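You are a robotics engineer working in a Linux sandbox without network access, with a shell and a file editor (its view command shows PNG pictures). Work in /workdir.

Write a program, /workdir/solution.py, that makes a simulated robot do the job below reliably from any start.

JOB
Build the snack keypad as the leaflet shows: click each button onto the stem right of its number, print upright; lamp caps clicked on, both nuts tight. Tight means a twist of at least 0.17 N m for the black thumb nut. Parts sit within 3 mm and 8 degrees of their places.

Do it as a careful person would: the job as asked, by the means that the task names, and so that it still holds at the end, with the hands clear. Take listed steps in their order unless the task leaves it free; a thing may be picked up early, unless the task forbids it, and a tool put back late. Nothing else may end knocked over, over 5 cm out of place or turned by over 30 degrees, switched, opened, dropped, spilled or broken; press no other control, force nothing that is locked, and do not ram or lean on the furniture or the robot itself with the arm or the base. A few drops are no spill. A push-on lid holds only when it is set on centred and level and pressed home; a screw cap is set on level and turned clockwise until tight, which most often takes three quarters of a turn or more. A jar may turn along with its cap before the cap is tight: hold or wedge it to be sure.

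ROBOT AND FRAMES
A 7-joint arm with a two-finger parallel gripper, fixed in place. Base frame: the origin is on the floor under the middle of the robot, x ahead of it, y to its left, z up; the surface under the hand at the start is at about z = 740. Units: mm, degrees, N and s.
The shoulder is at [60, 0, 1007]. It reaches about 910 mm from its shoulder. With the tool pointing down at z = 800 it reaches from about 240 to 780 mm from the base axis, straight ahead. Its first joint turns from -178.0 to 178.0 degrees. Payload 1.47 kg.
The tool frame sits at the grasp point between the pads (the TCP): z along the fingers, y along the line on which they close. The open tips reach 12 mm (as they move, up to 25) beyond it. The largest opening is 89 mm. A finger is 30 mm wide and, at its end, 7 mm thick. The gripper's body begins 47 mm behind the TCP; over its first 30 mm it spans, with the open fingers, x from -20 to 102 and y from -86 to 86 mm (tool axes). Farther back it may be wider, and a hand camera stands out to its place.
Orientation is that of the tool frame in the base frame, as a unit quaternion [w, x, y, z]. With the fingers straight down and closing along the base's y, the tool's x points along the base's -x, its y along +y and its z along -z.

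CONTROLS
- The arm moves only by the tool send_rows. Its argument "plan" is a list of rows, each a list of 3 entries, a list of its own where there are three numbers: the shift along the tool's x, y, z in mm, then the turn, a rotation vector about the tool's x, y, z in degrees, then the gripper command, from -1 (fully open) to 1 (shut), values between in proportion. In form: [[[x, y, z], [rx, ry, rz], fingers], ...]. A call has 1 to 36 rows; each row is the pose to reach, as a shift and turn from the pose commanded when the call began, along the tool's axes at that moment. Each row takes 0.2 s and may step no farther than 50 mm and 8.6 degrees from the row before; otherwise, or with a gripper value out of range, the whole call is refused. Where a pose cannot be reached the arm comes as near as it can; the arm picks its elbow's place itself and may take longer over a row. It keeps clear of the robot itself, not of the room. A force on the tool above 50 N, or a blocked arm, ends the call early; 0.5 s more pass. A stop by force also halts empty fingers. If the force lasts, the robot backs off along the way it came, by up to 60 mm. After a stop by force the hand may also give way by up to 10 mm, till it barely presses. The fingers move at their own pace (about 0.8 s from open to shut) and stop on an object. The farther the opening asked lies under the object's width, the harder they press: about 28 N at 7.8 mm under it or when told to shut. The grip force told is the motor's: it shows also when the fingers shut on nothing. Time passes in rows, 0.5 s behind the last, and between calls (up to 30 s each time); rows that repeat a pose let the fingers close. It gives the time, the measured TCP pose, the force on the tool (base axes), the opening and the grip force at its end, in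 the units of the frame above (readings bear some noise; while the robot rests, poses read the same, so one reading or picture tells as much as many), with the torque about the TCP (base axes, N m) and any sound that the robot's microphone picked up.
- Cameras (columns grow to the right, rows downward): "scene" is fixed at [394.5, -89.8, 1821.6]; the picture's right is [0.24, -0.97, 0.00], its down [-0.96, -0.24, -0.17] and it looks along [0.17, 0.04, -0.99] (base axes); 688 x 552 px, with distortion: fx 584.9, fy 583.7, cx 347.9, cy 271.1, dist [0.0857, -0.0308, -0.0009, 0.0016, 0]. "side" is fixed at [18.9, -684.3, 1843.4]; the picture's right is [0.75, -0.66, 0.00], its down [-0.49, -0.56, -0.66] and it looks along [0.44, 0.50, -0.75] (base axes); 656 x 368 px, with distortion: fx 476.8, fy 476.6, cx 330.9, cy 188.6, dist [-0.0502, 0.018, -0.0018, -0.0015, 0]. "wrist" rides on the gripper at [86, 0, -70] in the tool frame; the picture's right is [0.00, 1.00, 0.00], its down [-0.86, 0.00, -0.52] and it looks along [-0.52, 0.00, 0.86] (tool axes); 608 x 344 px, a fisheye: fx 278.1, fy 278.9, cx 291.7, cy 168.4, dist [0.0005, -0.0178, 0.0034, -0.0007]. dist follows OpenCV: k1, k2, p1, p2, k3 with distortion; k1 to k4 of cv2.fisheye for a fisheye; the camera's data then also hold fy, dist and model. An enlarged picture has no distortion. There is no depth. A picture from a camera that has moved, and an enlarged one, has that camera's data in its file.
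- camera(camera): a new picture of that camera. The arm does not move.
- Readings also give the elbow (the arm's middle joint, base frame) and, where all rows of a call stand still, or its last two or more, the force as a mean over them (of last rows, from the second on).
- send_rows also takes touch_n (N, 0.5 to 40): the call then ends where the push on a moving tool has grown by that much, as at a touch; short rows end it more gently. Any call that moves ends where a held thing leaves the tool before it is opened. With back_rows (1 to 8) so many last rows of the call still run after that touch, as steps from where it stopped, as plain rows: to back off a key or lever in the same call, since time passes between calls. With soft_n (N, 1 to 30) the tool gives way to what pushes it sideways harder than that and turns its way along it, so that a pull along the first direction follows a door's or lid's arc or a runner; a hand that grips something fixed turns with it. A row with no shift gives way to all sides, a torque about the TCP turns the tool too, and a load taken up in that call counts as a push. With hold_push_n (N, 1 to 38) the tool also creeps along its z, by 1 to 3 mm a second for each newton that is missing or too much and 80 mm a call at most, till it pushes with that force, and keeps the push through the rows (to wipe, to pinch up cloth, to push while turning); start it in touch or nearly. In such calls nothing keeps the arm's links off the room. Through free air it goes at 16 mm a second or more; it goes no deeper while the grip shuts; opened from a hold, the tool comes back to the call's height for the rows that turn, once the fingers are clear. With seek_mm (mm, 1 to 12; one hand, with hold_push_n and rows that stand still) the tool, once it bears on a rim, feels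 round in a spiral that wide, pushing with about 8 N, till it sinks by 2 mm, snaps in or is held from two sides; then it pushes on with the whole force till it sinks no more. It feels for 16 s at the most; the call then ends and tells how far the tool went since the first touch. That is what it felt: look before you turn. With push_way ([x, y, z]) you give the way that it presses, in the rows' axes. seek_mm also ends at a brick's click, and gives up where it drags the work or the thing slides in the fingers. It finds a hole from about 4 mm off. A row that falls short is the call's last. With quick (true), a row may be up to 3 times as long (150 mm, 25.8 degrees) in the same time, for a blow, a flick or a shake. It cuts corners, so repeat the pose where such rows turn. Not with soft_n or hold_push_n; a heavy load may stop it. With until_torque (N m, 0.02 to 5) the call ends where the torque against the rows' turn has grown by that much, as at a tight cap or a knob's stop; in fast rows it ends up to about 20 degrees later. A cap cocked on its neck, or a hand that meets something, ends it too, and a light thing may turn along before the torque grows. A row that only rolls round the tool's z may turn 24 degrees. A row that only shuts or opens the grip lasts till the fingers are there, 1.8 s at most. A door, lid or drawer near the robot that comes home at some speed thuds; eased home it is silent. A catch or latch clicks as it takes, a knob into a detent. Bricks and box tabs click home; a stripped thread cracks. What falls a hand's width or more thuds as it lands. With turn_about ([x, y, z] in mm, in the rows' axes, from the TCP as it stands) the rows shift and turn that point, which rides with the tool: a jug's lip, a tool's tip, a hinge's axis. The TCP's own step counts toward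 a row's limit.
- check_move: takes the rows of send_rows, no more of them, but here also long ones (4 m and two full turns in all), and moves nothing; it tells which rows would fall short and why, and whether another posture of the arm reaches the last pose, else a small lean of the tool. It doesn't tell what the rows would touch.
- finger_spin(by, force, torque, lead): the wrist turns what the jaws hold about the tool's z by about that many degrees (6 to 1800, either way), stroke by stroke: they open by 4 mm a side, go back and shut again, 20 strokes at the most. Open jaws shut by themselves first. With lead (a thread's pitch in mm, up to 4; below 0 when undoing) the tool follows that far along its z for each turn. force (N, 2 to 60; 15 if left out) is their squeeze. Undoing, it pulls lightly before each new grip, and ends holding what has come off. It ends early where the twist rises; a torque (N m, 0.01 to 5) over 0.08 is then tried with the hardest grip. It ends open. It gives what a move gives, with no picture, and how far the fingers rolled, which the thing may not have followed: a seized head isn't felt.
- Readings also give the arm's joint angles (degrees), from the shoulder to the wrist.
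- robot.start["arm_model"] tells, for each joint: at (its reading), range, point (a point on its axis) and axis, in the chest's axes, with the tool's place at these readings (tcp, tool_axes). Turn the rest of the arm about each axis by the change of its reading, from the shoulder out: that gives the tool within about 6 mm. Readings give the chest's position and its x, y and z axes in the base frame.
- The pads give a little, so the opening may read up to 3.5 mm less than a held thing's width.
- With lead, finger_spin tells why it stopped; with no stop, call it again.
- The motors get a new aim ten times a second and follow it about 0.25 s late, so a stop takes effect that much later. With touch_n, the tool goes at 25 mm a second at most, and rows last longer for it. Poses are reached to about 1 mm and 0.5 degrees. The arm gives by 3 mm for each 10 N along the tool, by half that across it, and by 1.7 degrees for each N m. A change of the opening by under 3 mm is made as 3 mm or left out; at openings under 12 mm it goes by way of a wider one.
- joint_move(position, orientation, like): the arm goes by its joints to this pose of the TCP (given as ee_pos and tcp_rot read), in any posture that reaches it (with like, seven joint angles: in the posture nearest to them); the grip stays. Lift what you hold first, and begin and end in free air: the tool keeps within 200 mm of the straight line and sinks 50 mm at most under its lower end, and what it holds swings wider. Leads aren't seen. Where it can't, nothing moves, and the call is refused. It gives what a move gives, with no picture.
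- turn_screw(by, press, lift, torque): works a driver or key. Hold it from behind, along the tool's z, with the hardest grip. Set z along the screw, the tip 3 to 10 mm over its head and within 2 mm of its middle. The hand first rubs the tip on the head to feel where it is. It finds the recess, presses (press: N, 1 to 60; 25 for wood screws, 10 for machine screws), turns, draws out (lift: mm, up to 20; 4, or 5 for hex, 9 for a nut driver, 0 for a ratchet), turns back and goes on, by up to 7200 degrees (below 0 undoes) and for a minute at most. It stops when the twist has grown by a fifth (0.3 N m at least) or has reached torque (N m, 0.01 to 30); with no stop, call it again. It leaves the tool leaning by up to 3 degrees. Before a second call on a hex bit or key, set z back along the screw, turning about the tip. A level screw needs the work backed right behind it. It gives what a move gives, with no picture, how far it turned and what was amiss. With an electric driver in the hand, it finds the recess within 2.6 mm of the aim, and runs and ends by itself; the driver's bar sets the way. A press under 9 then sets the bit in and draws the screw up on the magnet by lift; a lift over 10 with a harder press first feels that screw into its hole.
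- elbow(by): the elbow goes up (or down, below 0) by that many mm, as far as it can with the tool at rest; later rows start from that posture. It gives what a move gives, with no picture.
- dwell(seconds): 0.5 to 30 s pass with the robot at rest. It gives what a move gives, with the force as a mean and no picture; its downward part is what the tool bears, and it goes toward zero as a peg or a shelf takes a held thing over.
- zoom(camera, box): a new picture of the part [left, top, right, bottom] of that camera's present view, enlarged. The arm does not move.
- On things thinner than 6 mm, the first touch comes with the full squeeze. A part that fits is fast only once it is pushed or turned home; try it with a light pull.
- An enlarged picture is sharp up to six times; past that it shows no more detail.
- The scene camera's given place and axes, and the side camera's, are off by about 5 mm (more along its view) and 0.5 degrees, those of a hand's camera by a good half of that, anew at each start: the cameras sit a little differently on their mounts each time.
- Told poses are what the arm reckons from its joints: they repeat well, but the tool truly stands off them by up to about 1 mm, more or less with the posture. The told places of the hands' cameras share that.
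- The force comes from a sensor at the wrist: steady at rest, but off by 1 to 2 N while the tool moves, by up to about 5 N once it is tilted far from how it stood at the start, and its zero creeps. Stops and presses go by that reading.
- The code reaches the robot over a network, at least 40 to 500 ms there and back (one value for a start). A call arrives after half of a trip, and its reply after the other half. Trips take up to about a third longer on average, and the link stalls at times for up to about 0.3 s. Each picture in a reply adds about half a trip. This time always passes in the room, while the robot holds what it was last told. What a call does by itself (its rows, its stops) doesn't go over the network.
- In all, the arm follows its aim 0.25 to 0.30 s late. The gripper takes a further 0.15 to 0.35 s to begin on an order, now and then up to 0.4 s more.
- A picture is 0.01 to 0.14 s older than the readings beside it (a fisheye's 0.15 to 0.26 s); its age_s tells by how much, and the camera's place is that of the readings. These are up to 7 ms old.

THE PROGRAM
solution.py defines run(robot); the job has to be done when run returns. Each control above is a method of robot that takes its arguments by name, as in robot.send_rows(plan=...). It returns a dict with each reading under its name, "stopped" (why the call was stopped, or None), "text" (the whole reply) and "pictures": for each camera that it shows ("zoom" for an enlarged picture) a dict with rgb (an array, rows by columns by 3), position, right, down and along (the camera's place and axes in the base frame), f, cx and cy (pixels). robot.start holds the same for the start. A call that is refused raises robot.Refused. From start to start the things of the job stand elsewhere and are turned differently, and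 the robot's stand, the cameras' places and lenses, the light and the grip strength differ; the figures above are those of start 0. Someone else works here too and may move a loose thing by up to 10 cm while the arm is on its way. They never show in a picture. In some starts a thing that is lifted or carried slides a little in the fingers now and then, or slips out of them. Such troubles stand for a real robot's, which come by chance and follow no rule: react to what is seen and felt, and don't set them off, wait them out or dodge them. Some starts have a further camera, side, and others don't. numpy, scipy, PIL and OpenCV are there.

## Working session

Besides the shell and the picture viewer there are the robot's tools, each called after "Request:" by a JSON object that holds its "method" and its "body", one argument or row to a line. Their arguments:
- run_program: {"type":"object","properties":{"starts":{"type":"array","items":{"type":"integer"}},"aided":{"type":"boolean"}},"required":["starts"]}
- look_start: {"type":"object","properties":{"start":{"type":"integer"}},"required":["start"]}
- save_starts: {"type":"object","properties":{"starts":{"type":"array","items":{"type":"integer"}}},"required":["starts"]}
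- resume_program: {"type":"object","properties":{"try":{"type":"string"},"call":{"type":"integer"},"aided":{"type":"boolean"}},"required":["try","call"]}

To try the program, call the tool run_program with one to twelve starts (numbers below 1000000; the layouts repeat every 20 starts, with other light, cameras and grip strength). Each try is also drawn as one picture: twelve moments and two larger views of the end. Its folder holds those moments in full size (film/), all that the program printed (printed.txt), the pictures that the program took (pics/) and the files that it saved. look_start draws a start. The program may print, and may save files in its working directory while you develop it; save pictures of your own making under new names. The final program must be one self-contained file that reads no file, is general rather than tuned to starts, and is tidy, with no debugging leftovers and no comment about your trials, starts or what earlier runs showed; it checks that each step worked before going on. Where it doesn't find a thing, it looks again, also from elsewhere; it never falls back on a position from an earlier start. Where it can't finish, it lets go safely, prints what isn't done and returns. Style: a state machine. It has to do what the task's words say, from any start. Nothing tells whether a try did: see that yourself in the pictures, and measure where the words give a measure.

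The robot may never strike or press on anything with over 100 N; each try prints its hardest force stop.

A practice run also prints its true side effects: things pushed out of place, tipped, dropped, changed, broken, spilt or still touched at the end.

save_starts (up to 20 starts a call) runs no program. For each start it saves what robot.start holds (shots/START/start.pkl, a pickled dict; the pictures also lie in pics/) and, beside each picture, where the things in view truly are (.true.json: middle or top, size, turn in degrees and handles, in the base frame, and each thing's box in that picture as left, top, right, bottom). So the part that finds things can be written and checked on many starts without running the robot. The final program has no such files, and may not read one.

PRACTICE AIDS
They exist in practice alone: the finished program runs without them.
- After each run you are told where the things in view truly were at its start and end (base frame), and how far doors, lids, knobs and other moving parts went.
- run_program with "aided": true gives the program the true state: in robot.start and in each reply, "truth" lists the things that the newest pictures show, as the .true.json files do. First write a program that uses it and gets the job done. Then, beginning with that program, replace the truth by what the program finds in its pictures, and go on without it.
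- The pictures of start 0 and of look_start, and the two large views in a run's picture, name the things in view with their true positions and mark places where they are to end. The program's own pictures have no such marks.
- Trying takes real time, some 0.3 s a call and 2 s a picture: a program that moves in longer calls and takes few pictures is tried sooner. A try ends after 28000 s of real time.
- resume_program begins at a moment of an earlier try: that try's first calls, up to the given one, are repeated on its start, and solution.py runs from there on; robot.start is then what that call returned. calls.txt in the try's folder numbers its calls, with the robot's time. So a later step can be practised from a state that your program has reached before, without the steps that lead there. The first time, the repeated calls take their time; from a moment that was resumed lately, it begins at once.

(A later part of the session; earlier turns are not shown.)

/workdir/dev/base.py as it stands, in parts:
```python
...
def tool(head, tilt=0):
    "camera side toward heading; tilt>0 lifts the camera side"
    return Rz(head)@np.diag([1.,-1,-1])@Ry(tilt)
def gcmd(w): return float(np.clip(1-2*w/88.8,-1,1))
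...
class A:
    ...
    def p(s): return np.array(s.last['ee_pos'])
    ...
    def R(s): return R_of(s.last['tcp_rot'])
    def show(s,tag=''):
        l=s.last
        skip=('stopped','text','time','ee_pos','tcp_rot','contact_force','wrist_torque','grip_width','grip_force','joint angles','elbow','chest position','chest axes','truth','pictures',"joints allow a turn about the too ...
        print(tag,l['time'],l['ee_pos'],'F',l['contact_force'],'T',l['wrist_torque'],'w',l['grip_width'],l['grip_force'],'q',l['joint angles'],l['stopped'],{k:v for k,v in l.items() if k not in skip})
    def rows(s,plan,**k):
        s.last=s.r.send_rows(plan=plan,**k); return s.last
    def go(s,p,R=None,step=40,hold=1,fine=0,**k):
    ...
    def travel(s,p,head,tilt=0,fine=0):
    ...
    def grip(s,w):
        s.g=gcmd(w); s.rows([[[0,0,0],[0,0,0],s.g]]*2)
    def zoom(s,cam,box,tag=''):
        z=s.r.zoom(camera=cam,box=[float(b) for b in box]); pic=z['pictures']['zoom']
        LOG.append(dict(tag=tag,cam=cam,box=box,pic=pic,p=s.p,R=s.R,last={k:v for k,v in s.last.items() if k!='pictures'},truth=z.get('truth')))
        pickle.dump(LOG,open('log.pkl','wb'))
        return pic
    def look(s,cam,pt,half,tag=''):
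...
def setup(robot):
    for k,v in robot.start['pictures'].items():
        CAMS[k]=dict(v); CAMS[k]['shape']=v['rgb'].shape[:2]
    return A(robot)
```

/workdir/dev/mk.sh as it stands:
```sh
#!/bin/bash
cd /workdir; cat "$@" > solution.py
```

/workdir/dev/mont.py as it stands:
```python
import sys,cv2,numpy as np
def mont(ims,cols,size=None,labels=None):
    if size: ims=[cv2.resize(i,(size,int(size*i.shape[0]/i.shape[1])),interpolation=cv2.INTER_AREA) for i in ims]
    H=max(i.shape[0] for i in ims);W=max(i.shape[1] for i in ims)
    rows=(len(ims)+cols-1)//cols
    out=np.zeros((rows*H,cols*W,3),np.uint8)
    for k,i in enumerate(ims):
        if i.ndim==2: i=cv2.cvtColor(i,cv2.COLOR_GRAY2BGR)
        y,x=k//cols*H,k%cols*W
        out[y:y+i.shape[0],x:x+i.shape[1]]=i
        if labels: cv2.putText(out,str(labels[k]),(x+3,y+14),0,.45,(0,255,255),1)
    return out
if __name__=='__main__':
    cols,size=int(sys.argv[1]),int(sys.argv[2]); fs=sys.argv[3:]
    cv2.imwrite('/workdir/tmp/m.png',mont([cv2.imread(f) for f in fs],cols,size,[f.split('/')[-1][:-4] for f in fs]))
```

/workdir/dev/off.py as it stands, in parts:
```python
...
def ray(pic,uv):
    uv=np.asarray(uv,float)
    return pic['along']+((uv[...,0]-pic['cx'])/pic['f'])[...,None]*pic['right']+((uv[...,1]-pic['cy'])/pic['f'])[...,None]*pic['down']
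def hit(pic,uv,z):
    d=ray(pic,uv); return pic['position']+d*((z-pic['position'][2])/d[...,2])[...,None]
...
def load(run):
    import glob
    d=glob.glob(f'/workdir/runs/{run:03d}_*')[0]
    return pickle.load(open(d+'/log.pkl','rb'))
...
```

View /workdir/tmp/m.png

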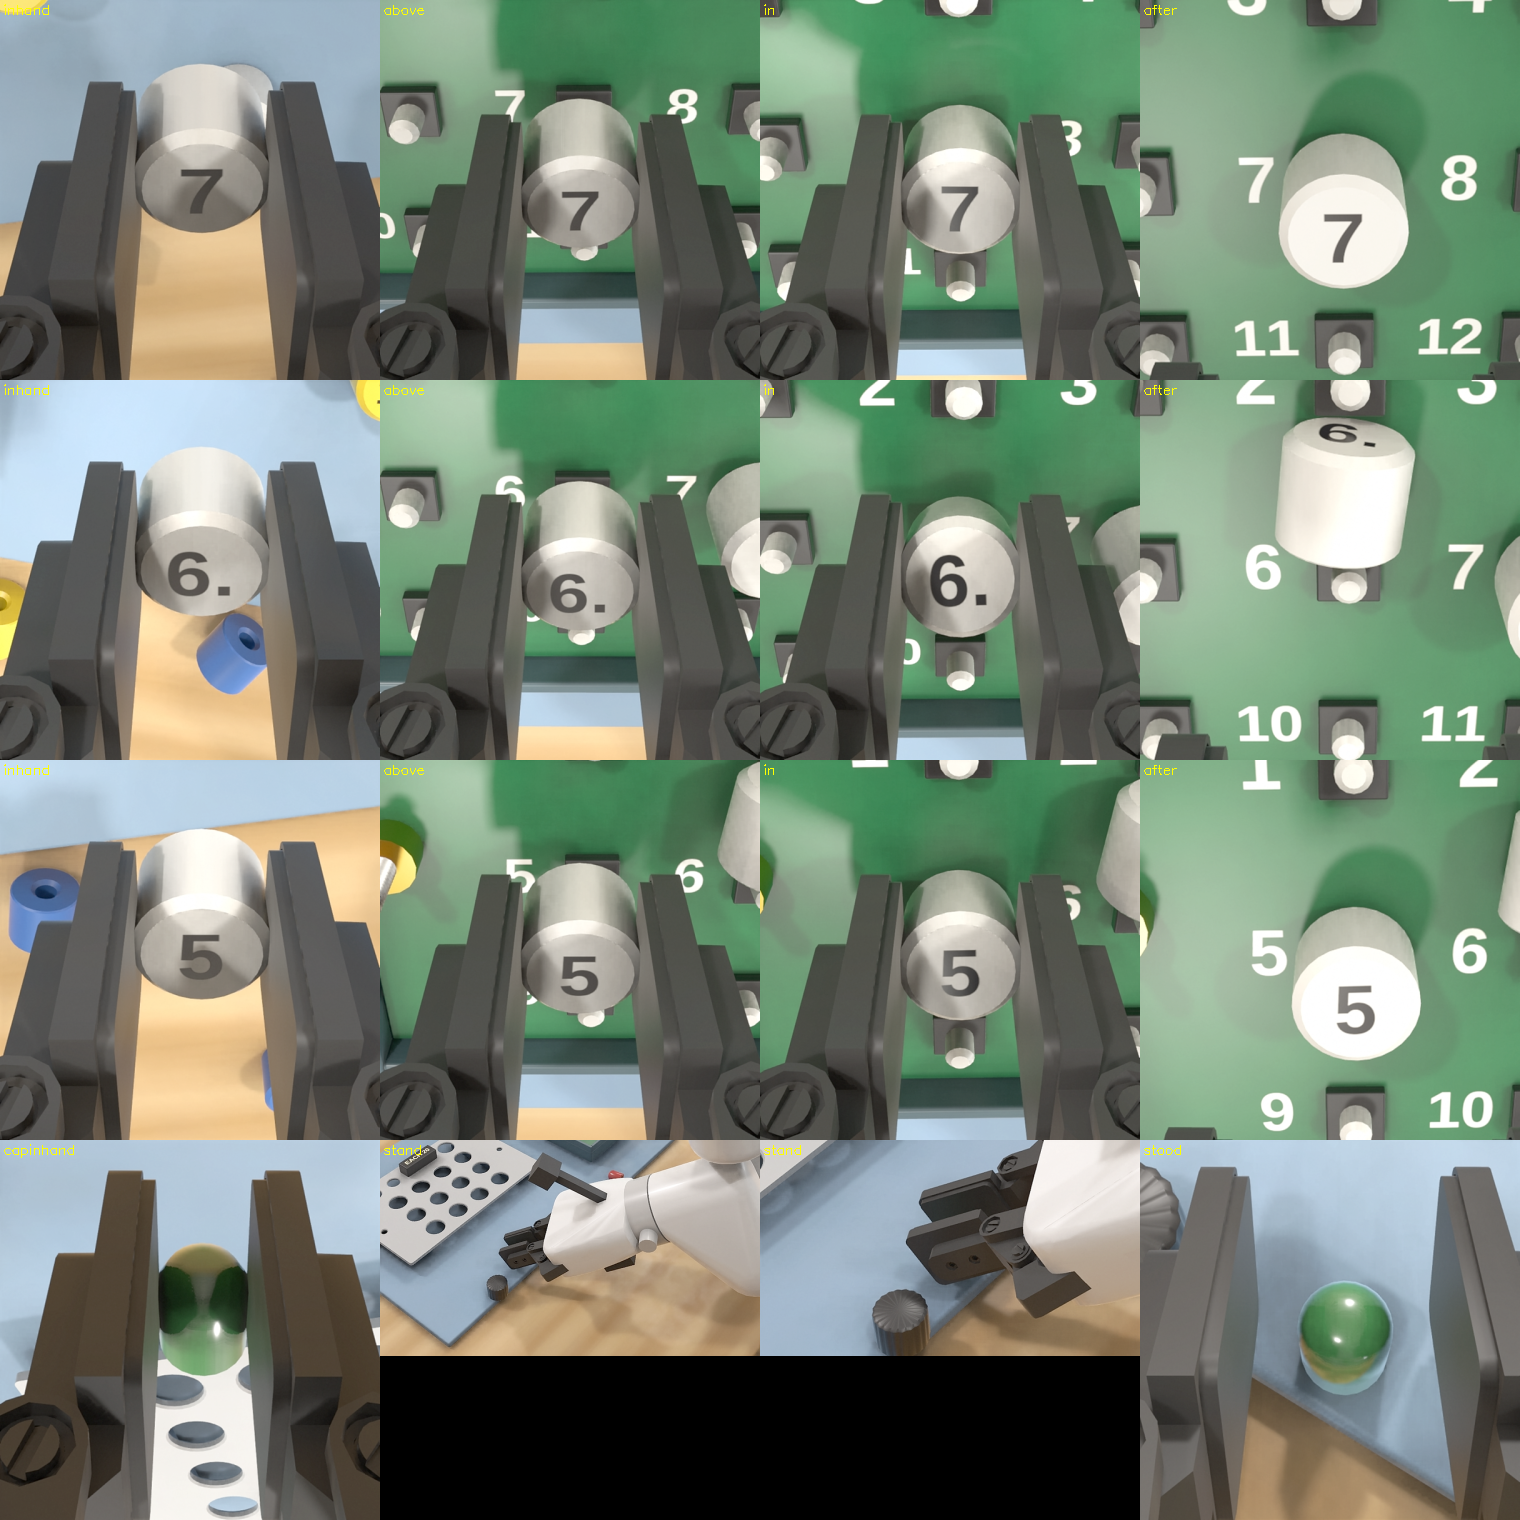

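```bash
cd /workdir; python3 - <<'EOF'
s=open('dev/base.py').read()
s=s.replace("""print(tag,l['time'],l['ee_pos'],'F',l['contact_force'],'T',l['wrist_torque'],'w',l['grip_width'],l['grip_force'],'q',l['joint angles'],l['stopped'],{k:v for k,v in l.items() if k not in skip})""",
"""print(tag,l['ee_pos'],'F',l['contact_force'],'w',l['grip_width'],(l['stopped'] or '')[:70],{k:v for k,v in l.items() if k not in skip and not k.startswith('stopped') and k!='mean force'} or '')""")
open('dev/base.py','w').write(s)
EOF
cat > dev/e5.py <<'EOF'
def run(robot):
    a=setup(robot)
    B=np.array([611,-68.7,772.3]); TIP=25.3
    def pick(P,yaw,up):
        head=yaw+90
        a.travel([*P[:2],860],head); a.grip(34); a.go([*P[:2],748+up+TIP],tool(head),step=25,fine=1); a.grip(0); a.show('grip')
        a.go(a.p+[0,0,80])
    up=6
    pick([576,-346],-99,up)
    S=B+[-16,-19,0]
    a.travel(S+[0,0,90],0); T=S+[0,0,11+2+up+TIP]
    best=None
    for dx,dy in ((-3,0),(-2,0),(-1,0),(0,0),(1,0),(2,0),(-1,-1),(-1,1),(-1,-2)):
        a.go(T+[dx,dy,0],tool(0),fine=1)
        a.go(a.p-[0,0,12],step=1,touch_n=1.5); a.show(f'touch {dx} {dy}')
        if best is None or a.p[2]<best[2]: best=a.p
        a.go([*a.p[:2],T[2]])
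    a.go([*best[:2],T[2]],tool(0),fine=1); a.look('wrist',a.p+a.R@[0,0,28],35,'above')
    a.go(best,tool(0))
    for i in range(16):
        a.rows([[[0,0,1.5],[0,0,0],1]]*3); a.show('step')
        if a.last['contact_force'][2]>35: break
    print(a.last['text'])
    a.look('wrist',a.p+a.R@[0,0,28],35,'in')
    a.grip(29); a.show('open'); a.go(a.p+[0,0,70]); a.look('wrist',S,35,'after')
EOF
dev/mk.sh dev/base.py dev/e5.py
```

```text
(no output)
```

Request:
{"method": "run_program", "body": {
  "starts": [7]
}}

```text
start 7: the program ran to its end; ended at 90 s after 68 calls; force stops 0; side effects: none; picture: runs/008_start7/film.png
truly, at the start (base frame, mm): face plate middle [655.0, 215.0, 772.0], turned -90.0 degrees; number button middle [648.0, -302.0, 757.0], turned 131.0 degrees; number button middle [632.0, -473.0, 757.0], turned 48.0 degrees; number button middle [454.0, -292.0, 751.0], turned 72.0 degrees; number button middle [358.0, -363.0, 749.0], turned -119.0 degrees; number button middle [519.0, -351.0, 757.0], turned -99.0 degrees; number button middle [577.0, -245.0, 757.0], turned -75.0 degrees; number button middle [576.0, -346.0, 757.0], turned -99.0 degrees; number button middle [611.0, -423.0, 757.0], turned -64.0 degrees; number button middle [449.0, -206.0, 751.0], turned -91.0 degrees; number button middle [630.0, -351.0, 757.0], turned -93.0 degrees; number button middle [578.0, -299.0, 757.0], turned -75.0 degrees; number button middle [684.0, -216.0, 757.0], turned -18.0 degrees; cancel button middle [490.0, 106.0, 757.0], turned -68.0 degrees; red lamp cap middle [488.0, 49.0, 755.0], turned 9.0 degrees; green lamp cap middle [441.0, 209.0, 747.0], turned 166.0 degrees
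truly, at the end (base frame, mm): face plate middle [655.0, 215.0, 772.0], turned -90.0 degrees; number button middle [648.0, -302.0, 757.0], turned 131.0 degrees; number button middle [632.0, -473.0, 757.0], turned 48.0 degrees; number button middle [454.0, -292.0, 751.0], turned 72.0 degrees; number button middle [358.0, -363.0, 749.0], turned -119.0 degrees; number button middle [520.0, -351.0, 757.0], turned -99.0 degrees; number button middle [577.0, -245.0, 757.0], turned -75.0 degrees; number button middle [594.0, -89.0, 784.0], turned -90.0 degrees; number button middle [611.0, -423.0, 757.0], turned -64.0 degrees; number button middle [449.0, -206.0, 751.0], turned -91.0 degrees; number button middle [631.0, -351.0, 757.0], turned -93.0 degrees; number button middle [578.0, -299.0, 757.0], turned -75.0 degrees; number button middle [684.0, -216.0, 757.0], turned -18.0 degrees; cancel button middle [490.0, 106.0, 757.0], turned -68.0 degrees; red lamp cap middle [488.0, 51.0, 755.0], turned 99.0 degrees; green lamp cap middle [441.0, 209.0, 747.0], turned 166.0 degrees
ouch -2 0 [593.5, -87.9, 807.9] F [0.3, -0.1, 0.7] w 22.1 stopped in row 12: the force on the tool changed by as much as was ask 
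touch -1 0 [594.6, -87.6, 811.8] F [-0.2, -0.4, 0.1] w 22.1 stopped in row 8: the force on the tool changed by as much as was aske 
touch 0 0 [594.9, -87.7, 812.6] F [-0.4, -0.3, 0.0] w 22.1 stopped in row 7: the force on the tool changed by as much as was aske 
touch 1 0 [595.2, -87.2, 812.9] F [-0.2, -0.3, -0.3] w 22.1 stopped in row 6: the force on the tool changed by as much as was aske 
touch 2 0 [596.6, -87.9, 813.7] F [-0.1, -0.2, 0.5] w 22.1 stopped in row 7: the force on the tool changed by as much as was aske 
touch -1 -1 [594.0, -89.0, 811.7] F [-0.1, -0.5, -0.2] w 22.1 stopped in row 7: the force on the tool changed by as much as was aske 
touch -1 1 [594.1, -87.0, 812.1] F [0.1, -0.5, 0.3] w 22.1 stopped in row 7: the force on the tool changed by as much as was aske 
touch -1 -2 [594.4, -89.1, 811.9] F [-0.3, 0.0, 0.0] w 22.1 stopped in row 8: the force on the tool changed by as much as was aske 
step [593.2, -87.9, 807.8] F [0.1, -0.3, 2.4] w 22.1  
step [593.5, -87.9, 807.7] F [-0.4, -0.3, 4.0] w 22.1  
step [593.8, -87.9, 807.6] F [-0.3, -0.5, 6.4] w 22.1  
step [593.6, -88.0, 806.6] F [-1.6, -0.7, 7.5] w 22.1  {'heard': 'snap'}
step [593.6, -88.0, 806.6] F [-5.2, 0.1, 11.7] w 22.1  
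step [593.7, -88.0, 806.6] F [-6.0, 0.4, 13.7] w 22.1  
step [593.7, -88.0, 806.5] F [-8.1, 0.6, 17.3] w 22.1  
step [593.8, -88.0, 806.3] F [-8.8, 0.9, 18.8] w 22.1  
step [593.8, -88.0, 806.3] F [-6.9, 1.1, 19.7] w 22.1  
step [593.8, -88.0, 806.2] F [-8.8, 1.1, 23.4] w 22.1  
step [593.9, -88.0, 806.1] F [-10.0, 1.5, 25.1] w 22.1  
step [594.1, -88.0, 805.9] F [-11.9, 1.7, 28.6] w 22.1  
step [594.2, -88.0, 805.7] F [-12.7, 1.8, 30.3] w 22.1  
step [594.3, -88.0, 805.6] F [-13.8, 1.8, 32.2] w 22.1  
step [594.5, -87.9, 805.2] F [-14.9, 2.0, 34.6] w 22.1  
step [594.7, -87.9, 805.0] F [-17.0, 2.1, 38.0] w 22.1  
time: 86.2
ee_pos: [594.7, -87.9, 805.0]
tcp_rot: [0.004, 1.0, 0.002, 0.002]
contact_force: [-17.0, 2.1, 38.0]
mean force: [-16.91, 2.13, 37.58]
wrist_torque: [0.2, 0.44, 0.01]
grip_width: 22.1
grip_force: 22.4
joint angles: [-27.1, 27.3, 19.3, 110.7, -13.2, 43.9, -0.5]
elbow: [227.0, -66.2, 1245.1]
joints allow a turn about the tool's z of: [220.0, -200.0]
chest position: [-1.1, 0.0, 1006.9]
chest axes: [[1.0, 0.0, 0.0012], [0.0, 1.0, -0.0002], [-0.0012, 0.0002, 1.0]]
open [594.7, -87.9, 805.0] F [0.2, -0.3, 0.0] w 28.8
```

```bash
cd /workdir; head -18 runs/008*/printed.txt | cut -c1-110
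```

```text
grip [576.4, -346.3, 780.0] F [0.3, -0.4, -0.1] w 22.1  
touch -3 0 [593.2, -88.0, 811.3] F [1.9, -0.3, -0.7] w 22.1 stopped in row 8: the force on the tool changed by
touch -2 0 [593.5, -87.9, 807.9] F [0.3, -0.1, 0.7] w 22.1 stopped in row 12: the force on the tool changed by
touch -1 0 [594.6, -87.6, 811.8] F [-0.2, -0.4, 0.1] w 22.1 stopped in row 8: the force on the tool changed by
touch 0 0 [594.9, -87.7, 812.6] F [-0.4, -0.3, 0.0] w 22.1 stopped in row 7: the force on the tool changed by 
touch 1 0 [595.2, -87.2, 812.9] F [-0.2, -0.3, -0.3] w 22.1 stopped in row 6: the force on the tool changed by
touch 2 0 [596.6, -87.9, 813.7] F [-0.1, -0.2, 0.5] w 22.1 stopped in row 7: the force on the tool changed by 
touch -1 -1 [594.0, -89.0, 811.7] F [-0.1, -0.5, -0.2] w 22.1 stopped in row 7: the force on the tool changed 
touch -1 1 [594.1, -87.0, 812.1] F [0.1, -0.5, 0.3] w 22.1 stopped in row 7: the force on the tool changed by 
touch -1 -2 [594.4, -89.1, 811.9] F [-0.3, 0.0, 0.0] w 22.1 stopped in row 8: the force on the tool changed by
step [593.2, -87.9, 807.8] F [0.1, -0.3, 2.4] w 22.1  
step [593.5, -87.9, 807.7] F [-0.4, -0.3, 4.0] w 22.1  
step [593.8, -87.9, 807.6] F [-0.3, -0.5, 6.4] w 22.1  
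step [593.6, -88.0, 806.6] F [-1.6, -0.7, 7.5] w 22.1  {'heard': 'snap'}
step [593.6, -88.0, 806.6] F [-5.2, 0.1, 11.7] w 22.1  
step [593.7, -88.0, 806.6] F [-6.0, 0.4, 13.7] w 22.1  
step [593.7, -88.0, 806.5] F [-8.1, 0.6, 17.3] w 22.1  
step [593.8, -88.0, 806.3] F [-8.8, 0.9, 18.8] w 22.1  
```

```bash
cd /workdir
cat > dev/e6.py <<'EOF'
def run(robot):
    a=setup(robot)
    B=np.array([609.6,-69,772.3]); TIP=25.3; up=8
    Z=[0,0,0]
    def button(P,yaw,n,err,mode):
        head=yaw+90
        a.travel([*P[:2],860],head); a.grip(34); a.go([*P[:2],748+up+TIP+8],tool(head),step=25); a.go([*P[:2],748+up+TIP],tool(head)); a.grip(0); e0=a.p-[*P,748+up+TIP]
        a.go(a.p+[0,0,80])
        S=B+[20-36*((n-1)//4),57-38*((n-1)%4),0]+[*err,0]
        a.travel(S+[0,0,90],0)
        for h in (9,5,2): a.go(S+[0,0,11+h+up+TIP],tool(0))
        print('==',n,err,mode,'pick err',e0.round(1),'pos err',(a.p-S)[:2].round(1))
        if mode=='seek':
            a.go(a.p-[0,0,12],step=2,touch_n=2); a.show('touch')
            a.rows([[Z,Z,1]]*3,hold_push_n=16,seek_mm=2); a.show('seek')
        elif mode=='soft':
            a.go(a.p-[0,0,12],step=1,soft_n=1); a.show('soft')
        elif mode=='softhold':
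            a.go(a.p-[0,0,12],step=2,touch_n=2); a.show('touch')
            a.rows([[Z,Z,1]]*10,hold_push_n=4,soft_n=1); a.show('softhold'); print(Rot.from_matrix(tool(0).T@a.R).as_rotvec(degrees=True).round(1))
        a.look('wrist',a.p+a.R@[0,0,28],35,f'in{n}')
        a.rows([[Z,Z,1]]*8,hold_push_n=16); a.show('push')
        a.grip(28); a.go(a.p+[0,0,70])
    button([576,-346],-99,7,[1.5,0],'seek')
    button([577,-245],-75,6,[-1.5,0],'seek')
    button([519,-351],-99,5,[0,1.5],'seek')
    button([611,-423],-64,8,[1,-1],'seek')
    button([578,-299],-75,11,[1.5,0],'soft')
    button([630,-351],-93,10,[1.5,0],'softhold')
    button([684,-216],-18,12,[-1,1],'softhold')
    button([648,-302],131,1,[-1,1],'soft')
EOF
dev/mk.sh dev/base.py dev/e6.py
```

```text
(no output)
```

Request:
{"method": "run_program", "body": {
  "starts": [7]
}}

```text
start 7: the program ran to its end; ended at 203 s after 127 calls; force stops 0; side effects: none; picture: runs/009_start7/film.png
truly, at the start (base frame, mm): face plate middle [655.0, 215.0, 772.0], turned -90.0 degrees; number button middle [648.0, -302.0, 757.0], turned 131.0 degrees; number button middle [632.0, -473.0, 757.0], turned 48.0 degrees; number button middle [454.0, -292.0, 751.0], turned 72.0 degrees; number button middle [358.0, -363.0, 749.0], turned -119.0 degrees; number button middle [519.0, -351.0, 757.0], turned -99.0 degrees; number button middle [577.0, -245.0, 757.0], turned -75.0 degrees; number button middle [576.0, -346.0, 757.0], turned -99.0 degrees; number button middle [611.0, -423.0, 757.0], turned -64.0 degrees; number button middle [449.0, -206.0, 751.0], turned -91.0 degrees; number button middle [630.0, -351.0, 757.0], turned -93.0 degrees; number button middle [578.0,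 -299.0, 757.0], turned -75.0 degrees; number button middle [684.0, -216.0, 757.0], turned -18.0 degrees; cancel button middle [490.0, 106.0, 757.0], turned -68.0 degrees; red lamp cap middle [488.0, 49.0, 755.0], turned 9.0 degrees; green lamp cap middle [441.0, 209.0, 747.0], turned 166.0 degrees
truly, at the end (base frame, mm): face plate middle [655.0, 215.0, 772.0], turned -90.0 degrees; number button middle [617.0, -9.0, 784.0], turned -91.0 degrees; number button middle [632.0, -473.0, 757.0], turned 48.0 degrees; number button middle [454.0, -292.0, 751.0], turned 72.0 degrees; number button middle [358.0, -363.0, 749.0], turned -119.0 degrees; number button middle [594.0, -13.0, 784.0], turned -89.0 degrees; number button middle [594.0, -51.0, 784.0], turned -90.0 degrees; number button middle [594.0, -89.0, 785.0], turned -92.0 degrees; number button middle [594.0, -127.0, 784.0], turned -90.0 degrees; number button middle [449.0, -206.0, 751.0], turned -91.0 degrees; number button middle [558.0, -51.0, 784.0], turned -90.0 degrees; number button middle [558.0, -89.0, 784.0], turned -90.0 degrees; number button middle [558.0, -127.0, 784.0], turned -90.0 degrees; cancel button middle [490.0, 106.0, 757.0], turned -68.0 degrees; red lamp cap middle [488.0, 51.0, 755.0], turned 99.0 degrees; green lamp cap middle [441.0, 209.0, 747.0], turned 166.0 degrees
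e the first touch': [-1.0, 0.1, -4.8]}
push [594.2, -88.0, 807.8] F [-7.5, 0.7, 15.7] w 22.1  
== 6 [-1.5, 0] seek pick err [0.3 0.  0.3] pos err [-0.6  0.3]
touch [593.2, -49.9, 812.6] F [1.0, -0.2, 0.5] w 22.1 stopped in row 6: the force on the tool changed by as much as was aske 
seek [593.5, -50.1, 807.8] F [1.0, 0.1, 0.1] w 22.1 stopped in row 3: it sank and bears again, or is held from two sides;  {'the tool went since the first touch': [0.5, 0.0, -0.7], 'heard': 'snap'}
push [593.7, -50.0, 807.4] F [-8.5, 0.6, 16.8] w 22.1  
== 5 [0, 1.5] seek pick err [-0.2  0.4  0.2] pos err [-0.6  0.6]
touch [593.0, -10.7, 813.2] F [0.1, -0.7, 0.0] w 22.1 stopped in row 5: the force on the tool changed by as much as was aske 
seek [592.7, -12.1, 807.4] F [0.3, -0.6, 0.4] w 22.1 stopped in row 3: it sank and bears again, or is held from two sides;  {'the tool went since the first touch': [-1.2, -1.3, -5.7], 'heard': 'snap'}
push [592.8, -12.1, 807.2] F [-7.8, -0.3, 15.6] w 22.1  
== 8 [1, -1] seek pick err [-0.3  0.2  0.5] pos err [0.3 0.1]
touch [594.6, -126.8, 813.6] F [-0.2, 0.1, 0.0] w 22.1 stopped in row 5: the force on the tool changed by as much as was aske 
seek [593.1, -126.0, 806.8] F [0.3, -0.2, 0.9] w 22.1 stopped in row 3: it sank and bears again, or is held from two sides;  {'the tool went since the first touch': [-1.9, 1.0, -7.2], 'heard': 'snap'}
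push [593.5, -126.0, 806.4] F [-7.8, 1.3, 15.1] w 22.1  
== 11 [1.5, 0] soft pick err [ 0.4 -0.1 -0.1] pos err [0.3 0. ]
soft [557.5, -88.0, 809.6] F [3.4, -1.5, -1.7] w 22.1  
push [557.6, -88.2, 807.4] F [-4.6, -0.1, 16.6] w 22.1  {'heard': 'snap'}
== 10 [1.5, 0] softhold pick err [ 0.6 -0.2  1.6] pos err [-0.6  0.5]
touch [558.9, -49.5, 814.4] F [-0.1, -0.4, 0.1] w 22.1 stopped in row 5: the force on the tool changed by as much as was aske 
softhold [558.1, -49.7, 810.3] F [-1.8, -0.3, 4.3] w 22.1  
[ 0.  -0.1  0. ]
push [557.7, -50.0, 809.1] F [-8.3, 0.3, 17.0] w 22.1  {'heard': 'snap'}
== 12 [-1, 1] softhold pick err [ 0.8 -0.1  0.6] pos err [-0.2  0. ]
touch [557.0, -125.7, 809.5] F [1.1, -0.9, -0.5] w 22.1 stopped in row 7: the force on the tool changed by as much as was aske 
softhold [557.2, -125.5, 809.2] F [0.4, -1.7, 3.3] w 22.1  
[-0.5  0.5  0. ]
push [557.3, -126.0, 808.2] F [-6.4, -0.1, 16.6] w 22.1  {'heard': 'snap'}
== 1 [-1, 1] soft pick err [-0.3 -0.4  0.3] pos err [-1.  -0.2]
soft [627.2, -11.2, 815.1] F [1.8, -0.4, 5.5] w 22.1  
push [627.3, -11.2, 815.0] F [-4.2, -0.3, 16.2] w 22.1
```

```bash
cd /workdir; head -16 runs/009*/printed.txt | cut -c1-250;  python3 -c "
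import sys; sys.path.insert(0,'dev')
from off import *
L=load(9)
g=lambda im:(255*(im[...,::-1]/255.)**.7).astype(np.uint8)
I=range(len(L))
cv2.imwrite('tmp/m.png',mont([g(L[i]['pic']['rgb']) for i in I],4,300,[L[i]['tag'] for i in I]))
"
```

```text
== 7 [1.5, 0] seek pick err [0. 0. 0.] pos err [-0.3  0.1]
touch [594.6, -88.0, 813.2] F [0.1, -0.1, -0.1] w 22.1 stopped in row 5: the force on the tool changed by as much as was aske 
seek [594.0, -87.8, 808.6] F [-0.8, -0.6, 3.1] w 22.1 stopped in row 3: it sank and bears again, or is held from two sides;  {'the tool went since the first touch': [-1.0, 0.1, -4.8]}
push [594.2, -88.0, 807.8] F [-7.5, 0.7, 15.7] w 22.1  
== 6 [-1.5, 0] seek pick err [0.3 0.  0.3] pos err [-0.6  0.3]
touch [593.2, -49.9, 812.6] F [1.0, -0.2, 0.5] w 22.1 stopped in row 6: the force on the tool changed by as much as was aske 
seek [593.5, -50.1, 807.8] F [1.0, 0.1, 0.1] w 22.1 stopped in row 3: it sank and bears again, or is held from two sides;  {'the tool went since the first touch': [0.5, 0.0, -0.7], 'heard': 'snap'}
push [593.7, -50.0, 807.4] F [-8.5, 0.6, 16.8] w 22.1  
== 5 [0, 1.5] seek pick err [-0.2  0.4  0.2] pos err [-0.6  0.6]
touch [593.0, -10.7, 813.2] F [0.1, -0.7, 0.0] w 22.1 stopped in row 5: the force on the tool changed by as much as was aske 
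seek [592.7, -12.1, 807.4] F [0.3, -0.6, 0.4] w 22.1 stopped in row 3: it sank and bears again, or is held from two sides;  {'the tool went since the first touch': [-1.2, -1.3, -5.7], 'heard': 'snap'}
push [592.8, -12.1, 807.2] F [-7.8, -0.3, 15.6] w 22.1  
== 8 [1, -1] seek pick err [-0.3  0.2  0.5] pos err [0.3 0.1]
touch [594.6, -126.8, 813.6] F [-0.2, 0.1, 0.0] w 22.1 stopped in row 5: the force on the tool changed by as much as was aske 
seek [593.1, -126.0, 806.8] F [0.3, -0.2, 0.9] w 22.1 stopped in row 3: it sank and bears again, or is held from two sides;  {'the tool went since the first touch': [-1.9, 1.0, -7.2], 'heard': 'snap'}
push [593.5, -126.0, 806.4] F [-7.8, 1.3, 15.1] w 22.1  
```

View /workdir/tmp/m.png

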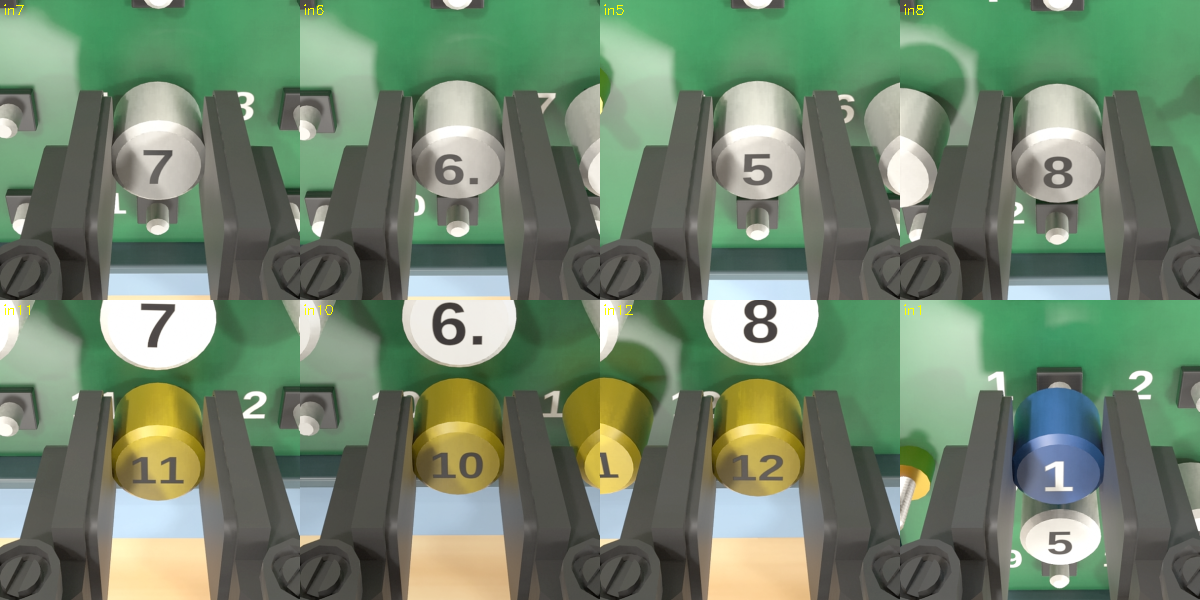

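```bash
cd /workdir
python3 -c "
import sys; sys.path.insert(0,'dev')
from off import *
s=pickle.load(open('shots/7/start.pkl','rb')); p=s['pictures']['scene']
def h(uv,z):
    K=np.array([[p['f'],0,p['cx']],[0,p['fy'],p['cy']],[0,0,1]]); n=cv2.undistortPoints(np.array([[uv]],float),K,p['dist'])[0,0]
    return hit(p,n*p['f']+[p['cx'],p['cy']],z)
print(h((158,457),758),h((385,172),758),h((260,392),757),'true 490 106', h((368,211),757),'true 684 -216')
"
cat > dev/e7.py <<'EOF'
def run(robot):
    a=setup(robot)
    B=np.array([609.6,-69,772.3]); TIP=25.3
    Z=[0,0,0]
    for N in ([482,300,758],[738,-272,758]):
        a.travel([N[0]-20,N[1],850],0,10,fine=1); a.look('wrist',N,50,'nut')
        a.travel([N[0]-20,N[1],850],90,0,fine=1); a.look('wrist',N,50,'nut')
    t=20; R=tool(0,t)
    H=np.array([710.5,207.5,765.])
    p=H+[0,0,6.5]-R@[-3,0,TIP]
    a.travel(p+[0,0,90],0,t); a.grip(64); a.go(p+[0,0,8],R,step=25); a.go(p,R); a.show('at'); 
    a.look('side',H,60,'grasp')
    a.grip(0); a.show('grip'); off=a.p-H
    a.go(a.p+[0,0,5],step=2); a.show('lift'); a.look('side',H+[-55,0,0],130,'lift5')
    a.go(a.p+[0,0,70],step=10); a.rows([[Z,Z,1]]*5); a.show('lift'); print(a.last['mean force'],a.last['wrist_torque'])
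    a.look('side',H+[-55,0,70],130,'lift')
    a.zoom('wrist',[100,60,484,344],'inhand')
    T=B+[55,-8,11.5]+off
    a.travel(T+[0,0,55],0,t)
    for h in (30,22,19): a.go(T+[0,0,h],R,step=10)
    a.show('above'); a.zoom('wrist',[100,60,484,344],'above'); a.look('side',B,130,'above')
    a.go(a.p-[0,0,24],step=2,touch_n=3); a.show('down'); print(T)
    a.look('side',B,130,'down')
    a.grip(56); a.go(a.p+[0,0,80]); a.look('wrist',B,130,'after')
EOF
dev/mk.sh dev/base.py dev/e7.py
```

```text
[472.23 300.93 758.  ] [ 734.86 -274.85  758.  ] [482.81 117.97 757.  ] true 490 106 [ 680.66 -205.55  757.  ] true 684 -216
```

Request:
{"method": "run_program", "body": {
  "starts": [7]
}}

```text
start 7: the program ran to its end; ended at 51 s after 36 calls; force stops 0; side effects: none; picture: runs/010_start7/film.png
truly, at the start (base frame, mm): face plate middle [655.0, 215.0, 772.0], turned -90.0 degrees; number button middle [648.0, -302.0, 757.0], turned 131.0 degrees; number button middle [632.0, -473.0, 757.0], turned 48.0 degrees; number button middle [454.0, -292.0, 751.0], turned 72.0 degrees; number button middle [358.0, -363.0, 749.0], turned -119.0 degrees; number button middle [519.0, -351.0, 757.0], turned -99.0 degrees; number button middle [577.0, -245.0, 757.0], turned -75.0 degrees; number button middle [576.0, -346.0, 757.0], turned -99.0 degrees; number button middle [611.0, -423.0, 757.0], turned -64.0 degrees; number button middle [449.0, -206.0, 751.0], turned -91.0 degrees; number button middle [630.0, -351.0, 757.0], turned -93.0 degrees; number button middle [578.0, -299.0, 757.0], turned -75.0 degrees; number button middle [684.0, -216.0, 757.0], turned -18.0 degrees; cancel button middle [490.0, 106.0, 757.0], turned -68.0 degrees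; red lamp cap middle [488.0, 49.0, 755.0], turned 9.0 degrees; green lamp cap middle [441.0, 209.0, 747.0], turned 166.0 degrees
truly, at the end (base frame, mm): face plate middle [611.0, -70.0, 789.0], turned -90.0 degrees; number button middle [648.0, -302.0, 757.0], turned 131.0 degrees; number button middle [632.0, -473.0, 757.0], turned 48.0 degrees; number button middle [454.0, -292.0, 751.0], turned 72.0 degrees; number button middle [358.0, -363.0, 749.0], turned -119.0 degrees; number button middle [519.0, -351.0, 757.0], turned -99.0 degrees; number button middle [577.0, -245.0, 757.0], turned -75.0 degrees; number button middle [576.0, -346.0, 757.0], turned -99.0 degrees; number button middle [611.0, -423.0, 757.0], turned -64.0 degrees; number button middle [449.0, -206.0, 751.0], turned -91.0 degrees; number button middle [630.0, -351.0, 757.0], turned -93.0 degrees; number button middle [578.0, -299.0, 757.0], turned -75.0 degrees; number button middle [684.0, -216.0, 757.0], turned -18.0 degrees; cancel button middle [490.0, 106.0, 757.0], turned -68.0 degrees; red lamp cap middle [488.0, 51.0, 755.0], turned 99.0 degrees; green lamp cap middle [441.0, 209.0, 747.0], turned 166.0 degrees
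at [704.9, 207.9, 796.8] F [0.0, -0.4, 0.0] w 64.1  
grip [704.7, 207.3, 797.2] F [-0.2, -0.8, 1.6] w 52.1  
lift [705.2, 207.3, 801.0] F [0.1, 0.0, -1.1] w 52.1  
lift [705.3, 207.3, 871.7] F [0.0, 0.0, -1.7] w 52.1  
[0.04, -0.06, -1.72] [0.02, -0.09, 0.0]
above [658.6, -78.0, 834.9] F [0.0, -0.1, -1.4] w 52.1  
down [659.0, -77.8, 828.9] F [0.3, -0.1, -1.2] w 52.1 stopped in row 6: the force on the tool changed by as much as was aske 
[658.8 -77.2 816. ]
```

```bash
cd /workdir; python3 -c "
import sys; sys.path.insert(0,'dev')
from off import *
L=load(10)
g=lambda im:(255*(im[...,::-1]/255.)**.7).astype(np.uint8)
I=range(len(L))
cv2.imwrite('tmp/m.png',mont([g(L[i]['pic']['rgb']) for i in I],4,400,[L[i]['tag'] for i in I]))
"
```

```text
(no output)
```

View /workdir/tmp/m.png

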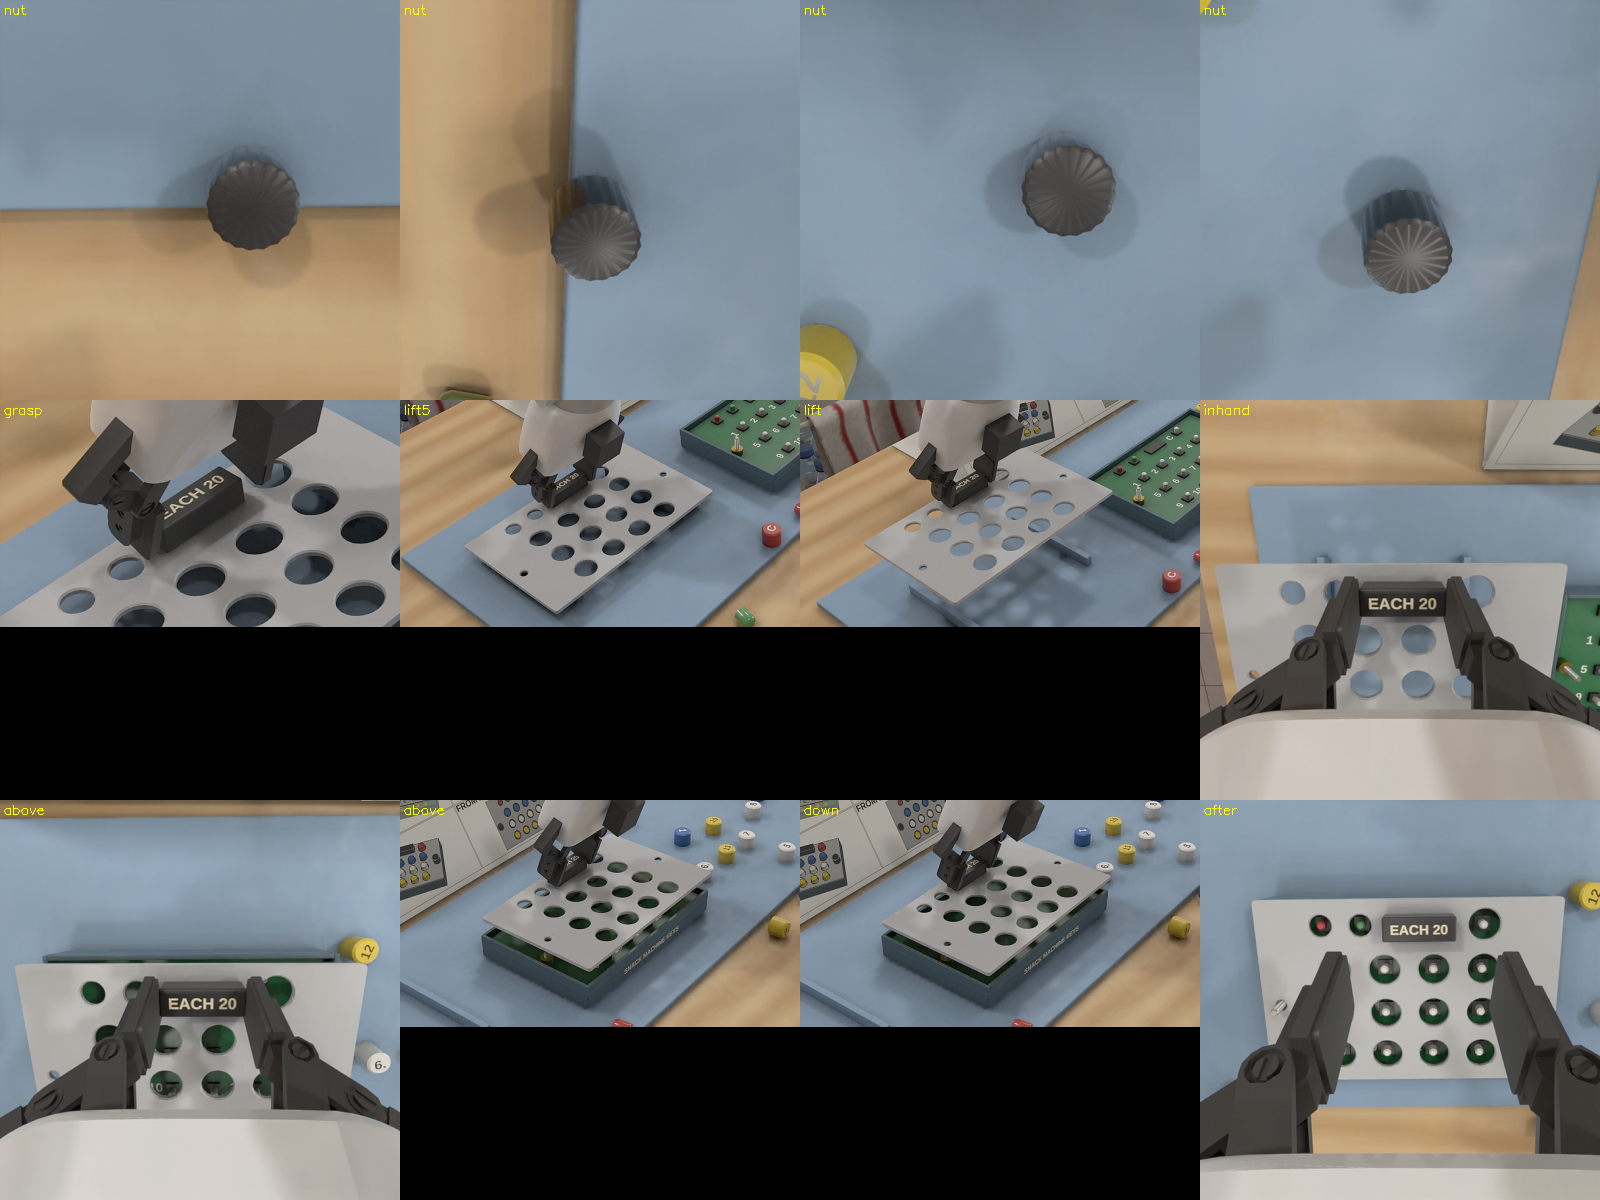

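```bash
cd /workdir
cat >> dev/off.py <<'EOF'
from scipy.spatial.transform import Rotation as Rot
MOUNT=np.array([[0,1,0],[-.856,0,-.517],[-.517,0,.856]]); MOUNT/=np.linalg.norm(MOUNT,axis=1)[:,None]
HE7=np.array([-4.96,-1.01,1.,0.19,0.1,0.23])
def fixp(pic,he):
    pic=dict(pic); C=np.array([pic['right'],pic['down'],pic['along']]); R=C.T@MOUNT
    dR=R@Rot.from_rotvec(he[3:],degrees=True).as_matrix()@R.T
    pic['position']=pic['position']+R@he[:3]
    for k in ('right','down','along'): pic[k]=dR@pic[k]
    return pic
def tri(ps,uvs):
    A=np.zeros((3,3)); b=np.zeros(3)
    for p,uv in zip(ps,uvs):
        d=ray(p,np.array(uv,float)); d/=np.linalg.norm(d); M=np.eye(3)-np.outer(d,d); A+=M; b+=M@p['position']
    return np.linalg.solve(A,b)
G=lambda im:(255*(im[...,::-1]/255.)**.7).astype(np.uint8)
EOF
python3 -c "
import sys; sys.path.insert(0,'dev')
from off import *
L=load(10); P=[fixp(l['pic'],HE7) for l in L[:4]]; k=608/400
print(tri(P[:2],[(254*k,204*k),(196*k,242*k)]), tri(P[2:],[(269*k,190*k),(208*k,256*k)]))
"; tail -3 runs/010*/calls.txt
```

```text
[481.79 288.92 765.12] [ 741.42 -287.02  765.26]
34 49.8 s send_rows
35 51.2 s send_rows
36 51.3 s zoom
```

```bash
cd /workdir; cat > dev/e8.py <<'EOF'
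def run(robot):
    a=setup(robot)
    B=np.array([609.6,-69,772.3]); TIP=25.3
    Z=[0,0,0]; up=4
    for N,y,mode in (([481.8,288.9],101,0),([741.4,-287.0],-101,1)):
        t=0 if mode==0 else 15; h=0 if mode==0 else -20
        R=tool(h,t); p=np.array([*N,748+up+(0 if mode==0 else 2)])-R@[0,0,TIP]
        a.travel(p+[0,0,100],h,t); a.grip(34); a.go(p+[0,0,8],R,step=25); a.go(p,R); a.grip(0); a.show('grip')
        a.go(a.p+[0,0,90])
        if mode==1:
            p2=np.array([520,-150,748+up+2])-R@[0,0,TIP]
            a.travel(p2+[0,0,90],h,t); a.go(p2+[0,0,5],R); a.go(a.p-[0,0,10],step=2,touch_n=2); a.show('set'); c=a.p+a.R@[0,0,TIP]; a.grip(34); a.go(a.p+[0,0,40])
            a.go([c[0],c[1],748+up+TIP+30],tool(0)); a.go([c[0],c[1],748+up+TIP+6],tool(0)); a.go([c[0],c[1],748+up+TIP],tool(0)); a.grip(0); a.show('grip'); a.go(a.p+[0,0,90])
        a.look('wrist',a.p+a.R@[0,0,22],30,'inhand')
        S=B+[-8,y,25]
        a.travel(S+[0,0,80],0)
        for h in (12,7,3): a.go(S+[0,0,h+up+TIP],tool(0))
        a.show('above')
        a.go(a.p-[0,0,22],step=2,touch_n=2); a.show('touch')
        a.rows([[Z,Z,1]]*10,hold_push_n=4,soft_n=1); a.show('softhold')
        a.look('side',S,40,'on')
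        for i in range(4):
            a.last=robot.finger_spin(by=720 if mode==0 else 1800,force=20,torque=0.22,lead=1.0); a.show('spin'); print(a.last['time'],a.last['joint angles'],a.last['wrist_torque'])
            a.look('side',S,40,'spun')
            if 'twist' in a.last['text'] or 'tight' in a.last['text']: break
        a.g=gcmd(a.last['grip_width'])
        a.go(a.p+[0,0,70])
EOF
dev/mk.sh dev/base.py dev/e8.py; sed -i "s/for k,v in robot.start\['pictures'\].items():/for c in ('scene','side'):\n        if c not in robot.start['pictures']: robot.start['pictures'][c]=robot.camera(camera=c)['pictures'][c]\n    for k,v in robot.start['pictures'].items():/" dev/base.py; dev/mk.sh dev/base.py dev/e8.py
```

```text
(no output)
```

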